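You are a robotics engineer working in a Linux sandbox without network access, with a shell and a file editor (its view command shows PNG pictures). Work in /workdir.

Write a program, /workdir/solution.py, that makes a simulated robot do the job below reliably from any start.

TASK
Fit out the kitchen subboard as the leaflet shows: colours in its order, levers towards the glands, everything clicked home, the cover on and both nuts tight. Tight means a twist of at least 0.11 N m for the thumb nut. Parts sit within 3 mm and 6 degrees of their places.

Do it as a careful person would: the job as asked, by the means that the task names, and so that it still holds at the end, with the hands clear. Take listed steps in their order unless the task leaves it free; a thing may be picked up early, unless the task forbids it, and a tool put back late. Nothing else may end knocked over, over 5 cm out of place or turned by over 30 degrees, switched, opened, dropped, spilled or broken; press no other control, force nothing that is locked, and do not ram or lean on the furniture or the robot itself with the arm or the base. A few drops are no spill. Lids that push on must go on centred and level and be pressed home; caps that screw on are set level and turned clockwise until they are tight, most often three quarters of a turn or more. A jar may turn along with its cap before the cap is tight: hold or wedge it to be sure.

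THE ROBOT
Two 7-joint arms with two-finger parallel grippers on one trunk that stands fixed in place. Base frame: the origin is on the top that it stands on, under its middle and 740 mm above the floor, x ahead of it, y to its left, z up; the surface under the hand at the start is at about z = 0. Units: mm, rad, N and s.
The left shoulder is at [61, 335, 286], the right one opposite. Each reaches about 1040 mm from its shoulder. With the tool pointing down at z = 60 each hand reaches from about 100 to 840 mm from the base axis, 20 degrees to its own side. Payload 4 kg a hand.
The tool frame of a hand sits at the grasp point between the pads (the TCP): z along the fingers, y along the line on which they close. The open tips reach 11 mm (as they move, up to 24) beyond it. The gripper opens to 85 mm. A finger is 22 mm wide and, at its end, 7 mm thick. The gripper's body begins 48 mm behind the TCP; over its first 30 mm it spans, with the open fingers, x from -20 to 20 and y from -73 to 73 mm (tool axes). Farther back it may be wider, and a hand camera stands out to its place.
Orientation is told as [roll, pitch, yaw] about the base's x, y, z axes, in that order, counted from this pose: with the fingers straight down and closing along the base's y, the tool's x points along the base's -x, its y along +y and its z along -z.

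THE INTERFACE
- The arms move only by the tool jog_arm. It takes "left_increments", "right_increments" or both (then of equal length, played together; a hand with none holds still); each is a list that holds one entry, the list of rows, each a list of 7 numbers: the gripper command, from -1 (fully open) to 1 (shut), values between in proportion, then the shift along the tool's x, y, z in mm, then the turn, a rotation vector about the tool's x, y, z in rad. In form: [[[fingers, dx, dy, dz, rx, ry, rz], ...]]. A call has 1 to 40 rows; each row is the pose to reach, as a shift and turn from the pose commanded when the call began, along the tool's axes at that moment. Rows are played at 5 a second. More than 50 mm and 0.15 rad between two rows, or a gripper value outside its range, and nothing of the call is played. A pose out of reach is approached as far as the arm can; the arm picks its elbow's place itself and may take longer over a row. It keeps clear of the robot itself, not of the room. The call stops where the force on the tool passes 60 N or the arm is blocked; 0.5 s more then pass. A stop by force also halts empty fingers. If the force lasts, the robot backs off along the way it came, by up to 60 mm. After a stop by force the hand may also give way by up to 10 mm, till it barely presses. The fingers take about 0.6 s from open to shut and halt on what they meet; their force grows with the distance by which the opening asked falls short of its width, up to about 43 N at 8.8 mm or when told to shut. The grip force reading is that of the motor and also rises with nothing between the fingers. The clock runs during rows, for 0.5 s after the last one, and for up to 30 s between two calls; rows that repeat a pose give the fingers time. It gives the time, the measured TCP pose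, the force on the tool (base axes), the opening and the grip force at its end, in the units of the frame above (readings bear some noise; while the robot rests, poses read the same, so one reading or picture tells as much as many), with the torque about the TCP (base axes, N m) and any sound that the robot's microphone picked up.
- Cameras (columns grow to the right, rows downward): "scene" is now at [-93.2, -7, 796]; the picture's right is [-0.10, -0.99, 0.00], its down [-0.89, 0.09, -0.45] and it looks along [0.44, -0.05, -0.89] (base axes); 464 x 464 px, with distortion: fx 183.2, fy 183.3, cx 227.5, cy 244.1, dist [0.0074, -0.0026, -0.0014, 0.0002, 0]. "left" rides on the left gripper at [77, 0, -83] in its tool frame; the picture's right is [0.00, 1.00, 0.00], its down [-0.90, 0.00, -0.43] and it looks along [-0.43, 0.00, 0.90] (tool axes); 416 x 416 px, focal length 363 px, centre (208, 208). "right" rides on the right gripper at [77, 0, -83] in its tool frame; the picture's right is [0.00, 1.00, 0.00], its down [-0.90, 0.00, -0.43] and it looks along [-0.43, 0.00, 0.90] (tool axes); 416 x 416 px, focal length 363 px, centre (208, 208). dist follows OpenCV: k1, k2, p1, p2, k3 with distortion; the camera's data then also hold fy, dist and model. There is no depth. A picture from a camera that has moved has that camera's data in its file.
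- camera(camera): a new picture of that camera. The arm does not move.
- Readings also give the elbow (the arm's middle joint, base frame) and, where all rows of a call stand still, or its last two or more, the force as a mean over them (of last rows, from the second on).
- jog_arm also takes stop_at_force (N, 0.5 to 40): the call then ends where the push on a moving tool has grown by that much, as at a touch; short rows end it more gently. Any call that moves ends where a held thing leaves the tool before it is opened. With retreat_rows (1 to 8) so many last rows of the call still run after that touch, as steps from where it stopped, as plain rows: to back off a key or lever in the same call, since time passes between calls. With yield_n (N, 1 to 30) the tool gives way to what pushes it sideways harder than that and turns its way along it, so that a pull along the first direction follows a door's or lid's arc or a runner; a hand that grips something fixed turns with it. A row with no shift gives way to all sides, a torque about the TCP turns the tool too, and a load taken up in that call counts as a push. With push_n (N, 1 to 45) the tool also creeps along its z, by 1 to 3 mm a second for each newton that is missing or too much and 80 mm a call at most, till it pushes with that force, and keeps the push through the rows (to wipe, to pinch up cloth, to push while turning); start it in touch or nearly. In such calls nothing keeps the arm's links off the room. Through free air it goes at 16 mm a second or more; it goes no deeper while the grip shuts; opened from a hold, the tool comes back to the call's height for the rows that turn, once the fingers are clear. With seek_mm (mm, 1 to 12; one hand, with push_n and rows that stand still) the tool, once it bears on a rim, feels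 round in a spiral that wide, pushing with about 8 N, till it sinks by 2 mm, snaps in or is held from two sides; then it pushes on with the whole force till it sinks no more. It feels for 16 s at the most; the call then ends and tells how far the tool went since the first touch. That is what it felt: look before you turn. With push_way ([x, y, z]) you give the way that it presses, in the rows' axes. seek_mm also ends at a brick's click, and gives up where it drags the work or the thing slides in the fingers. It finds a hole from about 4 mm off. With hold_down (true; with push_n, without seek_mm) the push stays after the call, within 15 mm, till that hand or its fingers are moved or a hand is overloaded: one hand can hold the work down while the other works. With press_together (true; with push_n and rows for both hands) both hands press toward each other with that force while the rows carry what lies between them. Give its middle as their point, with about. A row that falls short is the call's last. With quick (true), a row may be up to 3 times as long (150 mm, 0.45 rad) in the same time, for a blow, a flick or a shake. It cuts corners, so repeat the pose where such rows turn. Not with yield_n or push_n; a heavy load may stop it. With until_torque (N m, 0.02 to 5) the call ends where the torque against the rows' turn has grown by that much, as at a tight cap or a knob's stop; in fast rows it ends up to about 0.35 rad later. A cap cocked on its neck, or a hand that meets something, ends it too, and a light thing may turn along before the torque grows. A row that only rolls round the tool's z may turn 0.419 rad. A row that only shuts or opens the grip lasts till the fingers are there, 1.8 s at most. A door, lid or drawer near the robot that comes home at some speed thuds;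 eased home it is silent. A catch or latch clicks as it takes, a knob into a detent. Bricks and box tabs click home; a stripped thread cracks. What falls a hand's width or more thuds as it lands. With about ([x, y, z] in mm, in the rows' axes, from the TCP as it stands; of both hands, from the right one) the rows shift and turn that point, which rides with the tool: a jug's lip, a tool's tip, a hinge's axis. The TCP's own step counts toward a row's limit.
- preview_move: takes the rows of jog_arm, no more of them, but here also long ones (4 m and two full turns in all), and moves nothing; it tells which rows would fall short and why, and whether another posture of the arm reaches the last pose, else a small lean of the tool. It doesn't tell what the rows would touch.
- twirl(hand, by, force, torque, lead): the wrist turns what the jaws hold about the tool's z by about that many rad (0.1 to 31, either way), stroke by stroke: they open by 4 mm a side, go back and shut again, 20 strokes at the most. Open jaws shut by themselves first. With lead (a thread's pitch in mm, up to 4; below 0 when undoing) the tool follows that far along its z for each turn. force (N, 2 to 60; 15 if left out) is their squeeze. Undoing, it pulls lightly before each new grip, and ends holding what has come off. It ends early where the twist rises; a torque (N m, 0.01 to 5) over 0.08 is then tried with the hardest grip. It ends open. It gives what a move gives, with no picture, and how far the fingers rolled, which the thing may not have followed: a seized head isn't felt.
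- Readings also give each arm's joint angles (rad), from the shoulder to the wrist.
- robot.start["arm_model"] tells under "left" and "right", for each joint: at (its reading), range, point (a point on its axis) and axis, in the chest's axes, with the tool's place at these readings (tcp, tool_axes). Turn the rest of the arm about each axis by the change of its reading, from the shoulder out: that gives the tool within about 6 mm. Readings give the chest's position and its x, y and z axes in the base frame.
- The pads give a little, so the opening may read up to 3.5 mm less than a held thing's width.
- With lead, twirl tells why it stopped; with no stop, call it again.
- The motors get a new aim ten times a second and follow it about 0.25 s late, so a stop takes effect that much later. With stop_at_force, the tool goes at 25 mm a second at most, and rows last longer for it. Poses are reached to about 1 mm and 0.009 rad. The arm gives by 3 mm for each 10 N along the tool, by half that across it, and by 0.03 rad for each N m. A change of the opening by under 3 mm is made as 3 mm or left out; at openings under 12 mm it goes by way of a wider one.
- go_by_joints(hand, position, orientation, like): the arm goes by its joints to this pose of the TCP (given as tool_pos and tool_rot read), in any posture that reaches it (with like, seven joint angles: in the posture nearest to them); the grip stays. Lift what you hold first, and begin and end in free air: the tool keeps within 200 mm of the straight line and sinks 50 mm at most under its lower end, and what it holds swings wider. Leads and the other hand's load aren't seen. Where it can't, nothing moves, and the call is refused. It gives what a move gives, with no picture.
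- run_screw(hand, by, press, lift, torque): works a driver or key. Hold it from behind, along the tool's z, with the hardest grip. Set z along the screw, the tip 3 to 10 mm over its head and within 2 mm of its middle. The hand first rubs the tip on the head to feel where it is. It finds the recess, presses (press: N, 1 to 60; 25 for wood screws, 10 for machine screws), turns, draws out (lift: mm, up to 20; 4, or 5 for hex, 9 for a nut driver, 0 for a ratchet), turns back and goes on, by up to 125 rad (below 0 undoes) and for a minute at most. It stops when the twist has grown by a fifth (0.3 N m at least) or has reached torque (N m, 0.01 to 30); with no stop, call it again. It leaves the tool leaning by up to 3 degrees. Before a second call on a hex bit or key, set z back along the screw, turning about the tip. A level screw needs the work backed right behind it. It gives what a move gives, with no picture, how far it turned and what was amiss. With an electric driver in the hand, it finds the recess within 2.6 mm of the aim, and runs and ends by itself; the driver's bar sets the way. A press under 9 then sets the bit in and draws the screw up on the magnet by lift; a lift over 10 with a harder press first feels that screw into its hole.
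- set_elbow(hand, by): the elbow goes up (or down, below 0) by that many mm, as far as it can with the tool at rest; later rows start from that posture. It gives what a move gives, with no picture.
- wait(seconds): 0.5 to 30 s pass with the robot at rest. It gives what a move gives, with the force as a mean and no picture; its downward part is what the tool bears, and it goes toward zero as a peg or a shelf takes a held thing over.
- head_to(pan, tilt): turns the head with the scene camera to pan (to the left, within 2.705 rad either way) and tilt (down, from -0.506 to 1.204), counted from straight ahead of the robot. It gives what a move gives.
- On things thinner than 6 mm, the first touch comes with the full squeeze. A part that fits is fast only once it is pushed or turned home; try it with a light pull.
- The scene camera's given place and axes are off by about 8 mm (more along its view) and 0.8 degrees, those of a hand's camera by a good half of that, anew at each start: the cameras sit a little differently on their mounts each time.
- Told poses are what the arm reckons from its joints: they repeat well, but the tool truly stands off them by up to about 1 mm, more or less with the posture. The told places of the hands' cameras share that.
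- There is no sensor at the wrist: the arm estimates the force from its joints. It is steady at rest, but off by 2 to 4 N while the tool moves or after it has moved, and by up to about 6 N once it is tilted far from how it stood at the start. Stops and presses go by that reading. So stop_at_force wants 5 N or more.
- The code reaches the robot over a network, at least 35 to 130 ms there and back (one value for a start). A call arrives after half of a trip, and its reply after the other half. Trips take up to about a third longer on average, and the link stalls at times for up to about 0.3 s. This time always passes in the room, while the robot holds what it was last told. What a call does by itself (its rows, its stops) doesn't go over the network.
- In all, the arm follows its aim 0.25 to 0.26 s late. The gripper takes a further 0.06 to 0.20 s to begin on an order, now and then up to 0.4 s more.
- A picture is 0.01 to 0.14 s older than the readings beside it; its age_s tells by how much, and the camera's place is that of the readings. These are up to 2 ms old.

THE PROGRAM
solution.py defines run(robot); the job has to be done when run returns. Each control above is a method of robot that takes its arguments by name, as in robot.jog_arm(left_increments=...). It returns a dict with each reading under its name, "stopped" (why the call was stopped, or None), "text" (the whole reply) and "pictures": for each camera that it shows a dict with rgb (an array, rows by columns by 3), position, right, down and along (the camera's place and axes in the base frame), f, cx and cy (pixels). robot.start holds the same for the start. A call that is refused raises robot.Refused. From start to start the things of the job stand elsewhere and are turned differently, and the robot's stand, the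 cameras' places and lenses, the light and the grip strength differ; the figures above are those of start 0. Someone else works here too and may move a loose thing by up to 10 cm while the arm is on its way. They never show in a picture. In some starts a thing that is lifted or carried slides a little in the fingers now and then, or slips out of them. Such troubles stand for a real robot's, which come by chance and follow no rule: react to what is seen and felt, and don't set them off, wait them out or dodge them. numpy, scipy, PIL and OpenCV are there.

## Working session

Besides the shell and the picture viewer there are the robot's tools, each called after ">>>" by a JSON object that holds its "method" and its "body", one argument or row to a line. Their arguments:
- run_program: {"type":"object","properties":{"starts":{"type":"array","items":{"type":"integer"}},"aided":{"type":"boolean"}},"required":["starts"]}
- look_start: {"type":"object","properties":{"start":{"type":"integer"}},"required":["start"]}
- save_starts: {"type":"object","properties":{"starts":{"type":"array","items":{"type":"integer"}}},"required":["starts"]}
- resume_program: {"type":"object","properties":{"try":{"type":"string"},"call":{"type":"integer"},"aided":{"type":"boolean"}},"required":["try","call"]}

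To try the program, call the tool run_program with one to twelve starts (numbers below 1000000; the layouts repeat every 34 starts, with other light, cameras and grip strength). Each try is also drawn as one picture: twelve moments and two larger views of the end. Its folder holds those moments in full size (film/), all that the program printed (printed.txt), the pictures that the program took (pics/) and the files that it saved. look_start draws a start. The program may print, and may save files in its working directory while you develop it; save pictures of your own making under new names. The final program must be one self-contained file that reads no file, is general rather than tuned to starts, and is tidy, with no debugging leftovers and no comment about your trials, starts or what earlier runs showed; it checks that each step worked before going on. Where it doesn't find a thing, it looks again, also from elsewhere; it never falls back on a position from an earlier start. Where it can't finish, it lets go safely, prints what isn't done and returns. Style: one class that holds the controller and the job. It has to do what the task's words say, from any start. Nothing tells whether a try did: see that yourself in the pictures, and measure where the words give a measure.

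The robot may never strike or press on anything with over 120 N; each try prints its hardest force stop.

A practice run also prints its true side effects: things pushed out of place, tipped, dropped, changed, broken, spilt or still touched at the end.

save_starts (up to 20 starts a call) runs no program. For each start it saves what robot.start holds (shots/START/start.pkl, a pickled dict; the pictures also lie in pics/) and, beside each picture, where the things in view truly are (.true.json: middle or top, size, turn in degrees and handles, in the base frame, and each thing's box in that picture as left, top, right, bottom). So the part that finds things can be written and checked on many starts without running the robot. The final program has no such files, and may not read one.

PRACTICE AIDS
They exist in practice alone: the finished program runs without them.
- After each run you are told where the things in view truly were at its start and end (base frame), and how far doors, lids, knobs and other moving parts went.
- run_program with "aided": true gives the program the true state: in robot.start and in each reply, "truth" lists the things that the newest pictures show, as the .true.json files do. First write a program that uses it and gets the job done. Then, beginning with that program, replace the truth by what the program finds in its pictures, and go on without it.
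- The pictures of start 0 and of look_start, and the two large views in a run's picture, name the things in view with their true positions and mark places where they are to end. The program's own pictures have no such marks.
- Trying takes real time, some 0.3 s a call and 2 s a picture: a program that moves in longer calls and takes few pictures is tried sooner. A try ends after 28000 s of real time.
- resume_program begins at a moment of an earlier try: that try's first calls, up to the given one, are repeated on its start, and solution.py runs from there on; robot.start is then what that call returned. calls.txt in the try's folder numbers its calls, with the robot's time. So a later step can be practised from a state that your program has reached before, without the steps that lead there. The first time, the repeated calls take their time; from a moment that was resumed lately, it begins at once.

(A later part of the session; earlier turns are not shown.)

```bash
cd /workdir; ls; ls dev dev/src; wc -l dev/src/*; cat dev/src/00_head.py dev/src/10_shapes.py
```

```text
dev
pics
runs
shots
solution.py
start0
dev:
ba.py
base.py
cal.pk
crop.py
data.py
e1.py
e2.py
e3.py
e4.py
enc.pk
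layout1.pk
layout10.pk
layout12.pk
layout13.pk
layout15.pk
layout17.pk
layout18.pk
layout2.pk
layout5.pk
layout6.pk
layout8.pk
layout9.pk
m_enc.py
m_parts.py
m_small.py
meas.py
mont.py
pfit.py
src
t_all.py
t_cal.py
t_col.py
t_col2.py
t_det.py
t_leaf.py
t_one.py
t_show.py

dev/src:
00_head.py
10_shapes.py
20_robot.py
30_vision.py
35_edges.py
40_parts.py
50_motion.py
  177 dev/src/00_head.py
  103 dev/src/10_shapes.py
   91 dev/src/20_robot.py
  107 dev/src/30_vision.py
  182 dev/src/35_edges.py
  228 dev/src/40_parts.py
  212 dev/src/50_motion.py
 1100 total
"""Fits out the kitchen subboard: bars, glands, rail modules, end bracket, cover and nuts.

The head camera finds the enclosure and the leaflet. Each hand camera is calibrated on the
enclosure and then finds the parts by matching their shapes. Every part is looked at closely,
stood up or moved to an open spot if need be, measured in the fingers, fitted by touch and checked.

Lengths are in mm and poses are 4 x 4 matrices, in the base frame unless said otherwise. The
enclosure's own frame has x along the rail, y from the glands to the bar holders, and z up.
"""
import itertools
import math
from functools import lru_cache
from types import SimpleNamespace as Record

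import cv2
import numpy as np
from scipy.spatial.transform import Rotation

# ------------------------------------------------------------------------------------- geometry

X, Y, Z = np.eye(3)
TOOL_DOWN = np.diag([-1.0, 1.0, -1.0, 1.0])
MOST_PLANES = 14


def pose(position=(0, 0, 0), turn=(0, 0, 0)):
    """A pose from a position and a rotation vector."""
    result = np.eye(4)
    result[:3, :3] = cv2.Rodrigues(np.asarray(turn, float))[0]
    result[:3, 3] = position
    return result


def turned(axis, angle):
    return pose(turn=axis * angle)


def inverse(frame):
    result = np.eye(4)
    result[:3, :3] = frame[:3, :3].T
    result[:3, 3] = -frame[:3, 3] @ frame[:3, :3]
    return result


def moved(frame, points):
    return np.asarray(points) @ frame[:3, :3].T + frame[:3, 3]


def turn_of(frame):
    return Rotation.from_matrix(frame[:3, :3]).as_rotvec()


def apart(first, second):
    """The distance and the angle between two poses."""
    cosine = (np.sum(first[:3, :3] * second[:3, :3]) - 1) / 2
    return math.dist(first[:3, 3], second[:3, 3]), math.acos(min(1.0, max(-1.0, cosine)))


def wrapped(angle):
    return (angle + math.pi) % math.tau - math.pi


def grid(*axes):
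    return np.stack(np.meshgrid(*axes, indexing="ij"), -1).reshape(-1, len(axes))


def prism(outline, span, paint, axis=2):
    """A solid: the convex hull of an outline, drawn out along an axis."""
    ring = cv2.convexHull(np.float32(outline))[:, 0].astype(float)
    order = ([2, 0, 1], [0, 2, 1], [0, 1, 2])[axis]
    low, high = (np.c_[ring, np.full(len(ring), end)][:, order] for end in sorted(span))
    middle, along = (low + high).mean(0) / 2, np.eye(3)[axis]
    normals = np.vstack([-along, along, np.cross(np.roll(low, -1, 0) - low, along)])
    anchors = np.vstack([low[0], high[0], low])
    normals *= np.sign(((anchors - middle) * normals).sum(1))[:, None]
    normals /= np.linalg.norm(normals, axis=1)[:, None]
    edges = np.stack([np.vstack([low, high, low]),
                      np.vstack([np.roll(low, -1, 0), np.roll(high, -1, 0), high])], 1)
    return Record(planes=np.c_[normals, (normals * anchors).sum(1)], corners=np.vstack([low, high]),
                  edges=edges, paint=paint)


def block(x, y, z, paint):
    """A solid box. Each side is a pair of limits, or a number for a span around zero."""
    x, y, z = (side if isinstance(side, tuple) else (-side, side) for side in (x, y, z))
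    return prism(list(itertools.product(x, y)), z, paint)


def column(x, y, radius, z, paint):
    angles = np.arange(12) * math.tau / 12
    return prism(np.c_[x + radius * np.cos(angles), y + radius * np.sin(angles)], z, paint)


def body_of(solids):
    """Solids stacked into arrays for casting rays."""
    centres = np.array([solid.corners.mean(0) for solid in solids])
    return Record(
        planes=np.array([np.resize(solid.planes, (MOST_PLANES, 4)) for solid in solids]),
        paints=np.array([solid.paint for solid in solids]), centres=centres,
        radii=np.array([np.linalg.norm(solid.corners - centre, axis=1).max()
                        for solid, centre in zip(solids, centres)]))


def placed(frame, body):
    normals = body.planes[..., :3] @ frame[:3, :3].T
    planes = np.dstack([normals, body.planes[..., 3] + normals @ frame[:3, 3]])
    return Record(planes=planes, paints=body.paints, centres=moved(frame, body.centres),
                  radii=body.radii)


def joined(bodies):
    return Record(**{name: np.concatenate([getattr(body, name) for body in bodies])
                     for name in ("planes", "paints", "centres", "radii")})


def beam(start, end, radius):
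    """A round bar between two points, as a body."""
    way = np.subtract(end, start)
    length = np.linalg.norm(way)
    axis = np.cross(Z, way) + 1e-9 * X
    frame = pose(start, axis / np.linalg.norm(axis) * math.acos(way[2] / length))
    return placed(frame, body_of([column(0, 0, radius, (0, length), OTHER)]))


def cast(body, origins, rays, margin=0.0):
    """Where unit rays first meet a body grown by a margin: distance, paint and face normal."""
    origins, rays = np.broadcast_arrays(origins, rays)
    ahead = rays @ body.centres.T - (rays * origins).sum(1)[:, None]
    squared = (body.centres ** 2).sum(1) - 2 * origins @ body.centres.T
    squared += (origins ** 2).sum(1)[:, None] - ahead ** 2
    ray, solid = np.nonzero(squared < (body.radii + 2 * margin + 0.1) ** 2)
    planes = body.planes[solid]
    slope = np.einsum("nkj,nj->nk", planes[..., :3], rays[ray])
    slope[abs(slope) < 1e-9] = 1e-9
    steps = (planes[..., 3] + margin - np.einsum("nkj,nj->nk", planes[..., :3], origins[ray])) / slope
    entries = np.where(slope < 0, steps, -np.inf)
    entry, leave = entries.max(1), np.where(slope > 0, steps, np.inf).min(1)
    hits = np.nonzero((entry < leave) & (leave > 0))[0]
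    hits = hits[np.argsort(-entry[hits])]
    distance, paint = np.full(len(rays), 1e6), np.full(len(rays), TABLE)
    normal = np.zeros((len(rays), 3))
    distance[ray[hits]] = np.maximum(entry[hits], 0)
    paint[ray[hits]] = body.paints[solid[hits]]
    normal[ray[hits]] = planes[hits, entries[hits].argmax(1), :3]
    return distance, paint, normal


def gaps(body, points, reach=30.0):
    """How far each point is from a body, up to reach; below zero inside it."""
    squared = (points ** 2).sum(1)[:, None] - 2 * points @ body.centres.T + (body.centres ** 2).sum(1)
    point, solid = np.nonzero(squared < (body.radii + reach) ** 2)
    planes = body.planes[solid]
    result = np.full(len(points), float(reach))
    np.minimum.at(result, point, (np.einsum("nkj,nj->nk", planes[..., :3], points[point]) - planes[..., 3]).max(1))
    return result


def heights(body, points, margin):
    """How high a body grown by a margin reaches over or under each point; 0 on the bare table."""
    return np.maximum(2000 - cast(body, points * (1, 1, 0) + 2000 * Z, -Z, margin)[0], 0)


def along_edges(solids, spacing):
    """Points spread along the edges of solids, and the edges' directions there."""
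    edges = np.vstack([solid.edges for solid in solids])
    ways = edges[:, 1] - edges[:, 0]
    lengths = np.linalg.norm(ways, axis=1)
    counts = np.round(lengths / spacing + 0.25).astype(int)
    index = np.repeat(np.arange(len(edges)), counts)
    shares = np.concatenate([(np.arange(count) + 0.5) / max(count, 1) for count in counts])
    return edges[index, 0] + ways[index] * shares[:, None], ways[index] / lengths[index, None]


def outline_points(solids, spacing):
    return np.vstack([along_edges(solids, spacing)[0]] + [solid.corners for solid in solids])


# ---------------------------------------------------------------------------------------- shapes

TABLE, WHITE, GREY, DARK, BRASS, RED, GREEN, BLUE, YELLOW, ORANGE, TINT, OTHER = range(12)
COLOUR_NAMES = {None: "", DARK: "black ", RED: "red ", GREEN: "green ", BLUE: "blue ",
                YELLOW: "yellow ", ORANGE: "orange "}
SIDES = (-1, 1)
TABLE_X, TABLE_Y = (-700, 700), (-400, 480)
WALL_X, WALL_Y = -750, 480
NOTCHES, HOLDERS, STUDS = (-63, -21, 21, 63), {BLUE: -42, GREEN: 42}, ((-116, -64), (116, 64))


def shape(name, solids, spacing, grips=(), ups=(Z,), tints=(None,), folds=1):
    """A thing's model, with its origin under its middle.

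    grips: the face pairs that may be pinched, as (axis, limits in x, y and z).
    ups: its axes that may point up when it lies on the table.
    tints: the colours that its TINT solids come in. folds: its symmetry about z.
    """
    corners = np.vstack([solid.corners for solid in solids])
    low, high = corners.min(0), corners.max(0)
    return Record(name=name, body=body_of(solids), edges=along_edges(solids, spacing),
                  outline=outline_points(solids, 3 * spacing), low=low, high=high,
                  middle=(low + high) / 2, radius=np.linalg.norm(high - low) / 2, tints=tints,
                  grips=[(axis, np.array(limits, float)) for axis, *limits in grips], folds=folds,
                  ups=ups, spacing=spacing,
                  symmetries=[turned(Z, math.tau * k / folds) for k in range(folds)])


def rail_feet(half, outer, paint):
    outline = ((17.8, 5), (17.8, 1.5), (19.3, 0), (outer - 1.5, 0), (outer, 1.5), (outer, 5))
    return [prism([(side * y, z) for y, z in outline], (-half, half), paint, 0) for side in SIDES]


def module_shape(name, half, lever, label, tints):
    width = (-half, half)
    solids = [block(half, 42.5, (5, 49), WHITE), block(half, 22.3, (48, 68), WHITE),
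              block(lever, (-17, -7.5), (68, 76), TINT), block(half - 1.2, label, (67, 68.1), TINT),
              block(half - 1.2, (-18, 1), (67, 68.1), DARK)] + rail_feet(half, 42.5, WHITE)
    grips = [(1, width, (-22.3, 22.3), (49, 68)), (0, width, (-22.3, 22.3), (20, 68)),
             (0, width, (-42.5, 42.5), (5, 49))]
    grips += [(2, width, ends, (0, 49)) for ends in ((-42.5, -23), (23, 42.5))]
    return shape(name, solids, 2, grips, (Z, X, -X, Y, -Y), tints)


def enclosure_shape():
    solids = [block(140, 90, (0, 4), GREY), block(140, (87, 90), (0, 30), GREY),
              block(140, (-90, -87), (0, 10), GREY), block(131.5, 12.5, (0, 5), OTHER),
              block((-118, -108.5), 22, (8.5, 40), GREY), block(108, (-57, -45), (0, 4.2), WHITE)]
    cuts = [-140] + [x + side * 11.3 for x in NOTCHES for side in SIDES] + [140]
    solids += [block(span, (-90, -87), (0, 30), GREY) for span in zip(cuts[::2], cuts[1::2])]
    for side in SIDES:
        solids += [block((side * 137, side * 140), 90, (0, 30), GREY),
                   block(131.5, (side * 12.5, side * 17.5), (10.5, 11.5), OTHER)]
        solids += [block((side * 140, side * 157), (y - 12, y + 12), (0, 4), GREY) for y in (-60, 60)]
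    for colour, x in HOLDERS.items():
        solids += [block((x - 31.6, x + 31.6), (51.4, 72.6), (0, 18), GREY),
                   block((x - 20, x + 20), (58, 66), (17, 18.1), colour)]
        for side in SIDES:
            solids.append(block((x + side * 28.5, x + side * 31.6), (51.4, 72.6), (0, 22), GREY))
            solids += [block((x + side * 12, x + side * 31.6), y, (0, 22), GREY)
                       for y in ((51.4, 54.5), (69.5, 72.6))]
    for x, y in STUDS:
        solids += [column(x, y, 8.1, (0, 57), GREY), column(x, y, 2.8, (57, 71.5), OTHER)]
    return shape("enclosure", solids, 4)


def cover_shape():
    solids = []
    for side in SIDES:
        solids += [block(140, (side * 23.3, side * 90), (29.5, 32.5), WHITE),
                   block((side * 109, side * 140), 90, (29.5, 32.5), WHITE),
                   block(140, (side * 87, side * 90), (0, 32.5), WHITE),
                   block((side * 137, side * 140), 90, (0, 32.5), WHITE),
                   block(29, (side * 47.2, side * 57.2), (32.5, 46), WHITE),
                   column(side * 116, side * 64, 3.9, (31, 32.6), OTHER)]
    ribs = [(1, (-29, 29), ends, (32.5, 46)) for ends in ((-57.2, -47.2), (47.2, 57.2))]
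    return shape("cover", solids, 5, ribs, folds=2)


def gland_shape():
    solids = [block(10.7, 5.5, (0, 20), DARK)]
    solids += [block(14, (side * 1.85, side * 5.5), (0, 20), DARK) for side in SIDES]
    grips = [(axis, (-14, 14), (-5.5, 5.5), (0, 20)) for axis in (1, 0, 2)]
    return shape("gland", solids, 1.5, grips, (Z, Y, X), folds=2)


ENCLOSURE, COVER, GLAND = enclosure_shape(), cover_shape(), gland_shape()
BREAKER = module_shape("breaker", 8.75, 5.8, (10.5, 21), (GREEN, BLUE, ORANGE, YELLOW))
MODULE = module_shape("module", 17.75, 15, (13.8, 20.8), (RED, DARK))
BAR = shape("bar", [block(28, 7, (0, 13), TINT), block(26, 4, (13, 21), BRASS)], 2,
            [(axis, (-28, 28), (-7, 7), (0, 13)) for axis in (1, 0)]
            + [(2, (-26, 26), (-4, 4), (0, 21))], (Z, Y, -Z), (BLUE, GREEN), folds=2)
BRACKET = shape("end bracket", [block(5, 26, (5, 34), GREY)] + rail_feet(5, 26, GREY), 2,
                [(axis, (-5, 5), (-26, 26), (0, 34)) for axis in (1, 0, 2)], (Z, X, Y, -Z), folds=2)
NUT = shape("thumb nut", [column(0, 0, 12.9, (5, 16), DARK), column(0, 0, 7, (0, 5), DARK),
                          column(0, 0, 3.2, (15, 16.1), OTHER)], 1.5,
            [(1, (-6, 6), (-12.5, 12.5), (5, 16)), (2, (-7, 7), (-7, 7), (0, 16))], (Z, -Z, X), folds=12)
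LEAFLET = shape("leaflet", [prism([(0, 0), (4, 0), (153, 263), (149, 265)], (-210, 210), WHITE, 0),
                            block(210, (0, 193), (0, 3), WHITE)]
                + [prism([(6, 3), (180, 3), (130, 220)], (x - 1, x + 1), WHITE, 0) for x in (-145, 145)], 10)
KINDS = (COVER, MODULE, BREAKER, BAR, BRACKET, NUT, GLAND)
```

```bash
cd /workdir; cat dev/src/20_robot.py dev/src/30_vision.py
```

```text
# ----------------------------------------------------------------------------------------- robot

SHOULDERS = {"left": np.array([61.0, 335.0, 286.0]), "right": np.array([61.0, -335.0, 286.0])}
MIRROR = {"left": 1, "right": -1}
UPPER_ARM, FOREARM, HAND_LENGTH = 421.0, 314.4, 309.5
NEAREST_WRIST, FARTHEST_WRIST = 252.0, 722.0
WIDEST_OPENING = 85.0
MAST_PLATE = body_of([block((-105, 70), 28, (84, 103), OTHER)])
TRUNK = joined([MAST_PLATE, beam((0, 0, 0), (0, 0, 85), 45), beam((-72, 0, 85), (-72, 0, 127), 18),
                beam((0, 0, 90), (-160, 0, 780), 17)]
               + [beam(shoulder * (1, 1, 0), shoulder + 50 * Z, 56) for shoulder in SHOULDERS.values()])


def tip_reach(opening):
    """How far the fingertips stand out beyond the TCP."""
    return 57.15 * math.sqrt(1 - (opening / 114.3 - 0.0924) ** 2) - 32.4


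@lru_cache(None)
def hand_model(opening):
    """The gripper with its camera and wrist, in the tool frame."""
    tip, pad = tip_reach(opening), opening / 2
    fingers = []
    links = [block(20, 22, (-100, -48), OTHER), column(0, 0, 40, (-170, -99), OTHER),
             column(0, 0, 48, (-350, -170), OTHER), block((-56, -32), 19, (-119, -79), OTHER),
             block((66, 99), 14, (-114, -81), OTHER), block((35, 85), 46, (-166, -141), OTHER)]
    knuckle = [(pad + 1, tip - 37), (pad + 13, tip - 37), (pad + 31, tip - 43),
               (max(pad + 31, 66), -60), (68, -93), (6, -93)]
    for side in SIDES:
        fingers += [block(11, (side * pad, side * (pad + 7.5)), (tip - 37.5, tip), OTHER),
                    block(11, (side * (pad + 7), side * (pad + 12.5)), (tip - 37, tip - 7), OTHER)]
        links.append(prism([(side * y, z) for y, z in knuckle], (-19.5, 19.5), OTHER, 0))
    tips = outline_points(fingers, 5)
    return Record(body=body_of(fingers + links), fingers=body_of(fingers + links[-2:]),
                  sparse=outline_points(fingers + links, 40),
                  points=np.vstack([tips, outline_points(links[-2:], 9),
                                    outline_points(links[:-2], 24)]))


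def posture(hand, tool):
    """Joint angles, elbow and wrist for a tool pose with the elbow up; None if out of reach."""
    wrist = tool[:3, 3] - HAND_LENGTH * tool[:3, 2]
    dx, dy, dz = wrist - SHOULDERS[hand]
    span, bearing = math.hypot(dx, dy, dz), math.atan2(dy, dx)
    if not NEAREST_WRIST <= span <= FARTHEST_WRIST or abs(bearing) > 2.85:
        return None
    bend = math.acos((span ** 2 - UPPER_ARM ** 2 - FOREARM ** 2) / (2 * UPPER_ARM * FOREARM))
    lean = math.acos(dz / span) - math.atan2(FOREARM * math.sin(bend),
                                             UPPER_ARM + FOREARM * math.cos(bend))
    outward = np.array([math.cos(bearing), math.sin(bearing), 0])
    sine, cosine = math.sin(lean + bend), math.cos(lean + bend)
    local = np.array([cosine * outward - sine * Z, (-outward[1], outward[0], 0),
                      sine * outward + cosine * Z]) @ tool[:3, :3]
    swing, pitch = math.atan2(local[1, 2], local[0, 2]), math.acos(min(1.0, local[2, 2]))
    roll = math.atan2(-local[2, 1], local[2, 0])
    if abs(swing) > 1.9 or not 0.2 < pitch < 1.9 or abs(roll) > 2.8:
        return None
    elbow = SHOULDERS[hand] + UPPER_ARM * (math.sin(lean) * outward + math.cos(lean) * Z)
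    ease = min(span - NEAREST_WRIST, FARTHEST_WRIST - span, 150 * (2.8 - abs(roll)),
               150 * (1.9 - pitch), 150 * (pitch - 0.2))
    side = MIRROR[hand]
    return Record(angles=[-side * bearing, lean, 0.0, bend, side * swing, pitch, side * roll],
                  roll=roll, elbow=elbow, wrist=wrist, ease=ease)


def arm_coordinates(hand, tool, roll):
    """A tool pose as bearing and radius of the wrist, height, two tilts and the tool's roll.

    The roll is counted like the last joint's angle, so that a path never passes that joint's stop.
    """
    dx, dy, _ = tool[:3, 3] - HAND_LENGTH * tool[:3, 2] - SHOULDERS[hand]
    local = turned(Z, -math.atan2(dy, dx)) @ tool
    axis = np.cross(-Z, local[:3, 2])
    tilt = axis * math.atan2(np.linalg.norm(axis), -local[2, 2]) / max(np.linalg.norm(axis), 1e-9)
    level = pose(turn=-tilt) @ local
    roll += wrapped(-math.atan2(level[1, 0], level[0, 0]) - roll)
    return np.array([math.atan2(dy, dx), math.hypot(dx, dy), tool[2, 3], tilt[0], tilt[1], roll])


def tool_pose(hand, coordinates):
    """The inverse of arm_coordinates, with the wrist kept within the arm's reach."""
    bearing, radius, height, tilt_x, tilt_y, roll = coordinates
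    tool = turned(Z, bearing) @ pose(turn=(tilt_x, tilt_y, 0)) @ turned(Z, math.pi - roll) @ TOOL_DOWN
    rise = height - HAND_LENGTH * tool[2, 2] - SHOULDERS[hand][2]
    least, most = (math.sqrt(max(span ** 2 - rise ** 2, 0)) for span in (NEAREST_WRIST, FARTHEST_WRIST))
    radius = min(max(radius, least), most)
    tool[:3, 3] = SHOULDERS[hand] + HAND_LENGTH * tool[:3, 2]
    tool[:3, 3] += (radius * math.cos(bearing), radius * math.sin(bearing), rise)
    return tool


# ---------------------------------------------------------------------------------------- vision

NOMINAL_MOUNT = pose((77, 0, -83), -0.4445 * Y) @ turned(Z, math.pi / 2)


def view_of(picture):
    """A picture without distortion, with its camera's told pose."""
    camera = pose(picture["position"])
    axes = np.transpose([picture["right"], picture["down"], picture["along"]])
    camera[:3, :3] = Rotation.from_matrix(axes).as_matrix()
    focal = np.array([picture["f"], picture.get("fy", picture["f"])])
    centre = np.array([picture["cx"], picture["cy"]]) - 0.5
    rgb = np.ascontiguousarray(picture["rgb"], np.uint8)
    if "dist" in picture:
        lens = np.array([[focal[0], 0, centre[0]], [0, focal[1], centre[1]], [0, 0, 1]])
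        rgb = cv2.undistort(rgb, lens, np.array(picture["dist"], float))
    return Record(camera=camera, focal=focal, centre=centre, rgb=rgb, size=np.array(rgb.shape[1::-1]))


def projected(view, points, camera=None):
    """The pixels of points; far outside the picture for those behind the camera."""
    camera = view.camera if camera is None else camera
    local = (points - camera[:3, 3]) @ camera[:3, :3]
    return local[..., :2] / np.maximum(local[..., 2:], 1e-3) * view.focal + view.centre


def rays_through(view, pixels, camera=None):
    camera = view.camera if camera is None else camera
    rays = np.c_[(pixels - view.centre) / view.focal, np.ones(len(pixels))] @ camera[:3, :3].T
    return rays / np.linalg.norm(rays, axis=1)[:, None]


def within(view, pixels, border=0):
    return ((pixels >= border) & (pixels <= view.size - 1 - border)).all(-1)


def looked_up(image, pixels, channels=Ellipsis):
    """The values of an image at the pixels nearest to those given."""
    columns, rows = (np.clip(pixels[..., k] + 0.5, 0, image.shape[1 - k] - 1).astype(int) for k in (0, 1))
    return image[rows, columns, channels]


def laid_out(view, points, places, frame=np.eye(4)):
    """The pixels of model points, for each of the places (x, y, yaw) in a frame that it may lie at."""
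    lens = np.diag([*view.focal, 1.0])
    lens[:2, 2] = view.centre
    x, y, z, origin = (lens @ (inverse(view.camera) @ frame)[:3]).T[:, :, None]
    cosine, sine = np.cos(places[:, 2]), np.sin(places[:, 2])
    columns = (cosine * x + sine * y, cosine * y - sine * x, z, origin + places[:, 0] * x + places[:, 1] * y)
    image = np.float32(np.dstack(np.broadcast_arrays(*columns))) @ np.float32(np.c_[points, np.ones(len(points))].T)
    return np.moveaxis(image[:2] / np.maximum(image[2], 1e-3), 0, 2)


def on_table(place):
    return pose((place[0], place[1], 0), place[2] * Z)


def overview(view):
    """How colourless and how light each pixel is, compared with the table ahead of the robot."""
    logs = np.log(view.rgb + np.float32(8))
    warmth, light = logs[..., 0] - logs[..., 2], logs.mean(2)
    ahead = projected(view, grid(np.arange(100, 500, 8), np.arange(-400, 400, 8), [0]))
    table = looked_up(warmth, ahead) > np.percentile(looked_up(warmth, ahead), 40)
    warmth, light = (image - np.median(looked_up(image, ahead[table])) for image in (warmth, light))
    return np.clip(-2 * warmth, 0, 1), light


def spot_enclosure(view):
    """Likely poses of the enclosure in a head picture, best first; each may be back to front."""
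    plain, light = overview(view)
    pattern = np.ones((49, 69), np.float32)
    pattern[5:-5, 5:-5] = 0
    pattern /= -pattern.sum()
    pattern[8:-8, 8:-8] = 1 / (33 * 53)
    steps = np.arange(-900.0, 901, 5)
    found = []
    for yaw in np.radians(np.arange(0, 180, 2.5)):
        points = moved(turned(Z, yaw), np.dstack([*np.meshgrid(steps, steps), np.full((361, 361), 20)]))
        pixels = projected(view, points)
        score, glare = (cv2.matchTemplate(looked_up(image, pixels), pattern, cv2.TM_CCORR)
                        for image in (plain, light))
        score -= 0.6 * np.maximum(glare, 0)
        score[points[24:-24, 34:-34, 0] < 100] = -1
        row, across = np.unravel_index(score.argmax(), score.shape)
        found.append((score.max(), *points[row + 24, across + 34, :2], yaw))
    return [on_table(place) for _, *place in sorted(found, reverse=True)]


def spot_leaflet(view, enclosure):
    """The score and the pose of the leaflet behind the enclosure in a head picture."""
    plain, light = overview(view)
    white = plain * np.clip(1 + 1.5 * light, 0, 1)
    slope = np.array([[1, 0, 0], [0, 0.49, 0.87]])
    across, up = np.linspace(-190, 190, 16), np.linspace(15, 290, 10)
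    inner = np.vstack([grid(across, [8, 150, 296]), grid([-202, 202], up)]) @ slope
    outer = np.vstack([grid(across, [-12], [0]), np.vstack([grid(across, [316]), grid([-222, 222], up)]) @ slope])
    best = (-1, None)
    for yaw in np.radians(np.arange(-24, 25, 2)):
        places = grid(np.arange(-180, 181, 6), np.arange(90, 280, 6), [yaw])
        inside, outside = (looked_up(white, laid_out(view, points, places, enclosure))
                           for points in (inner, outer))
        scores = inside.mean(1) - outside.mean(1)
        if scores.max() > best[0]:
            best = (scores.max(), enclosure @ on_table(places[scores.argmax()]))
    return best
```

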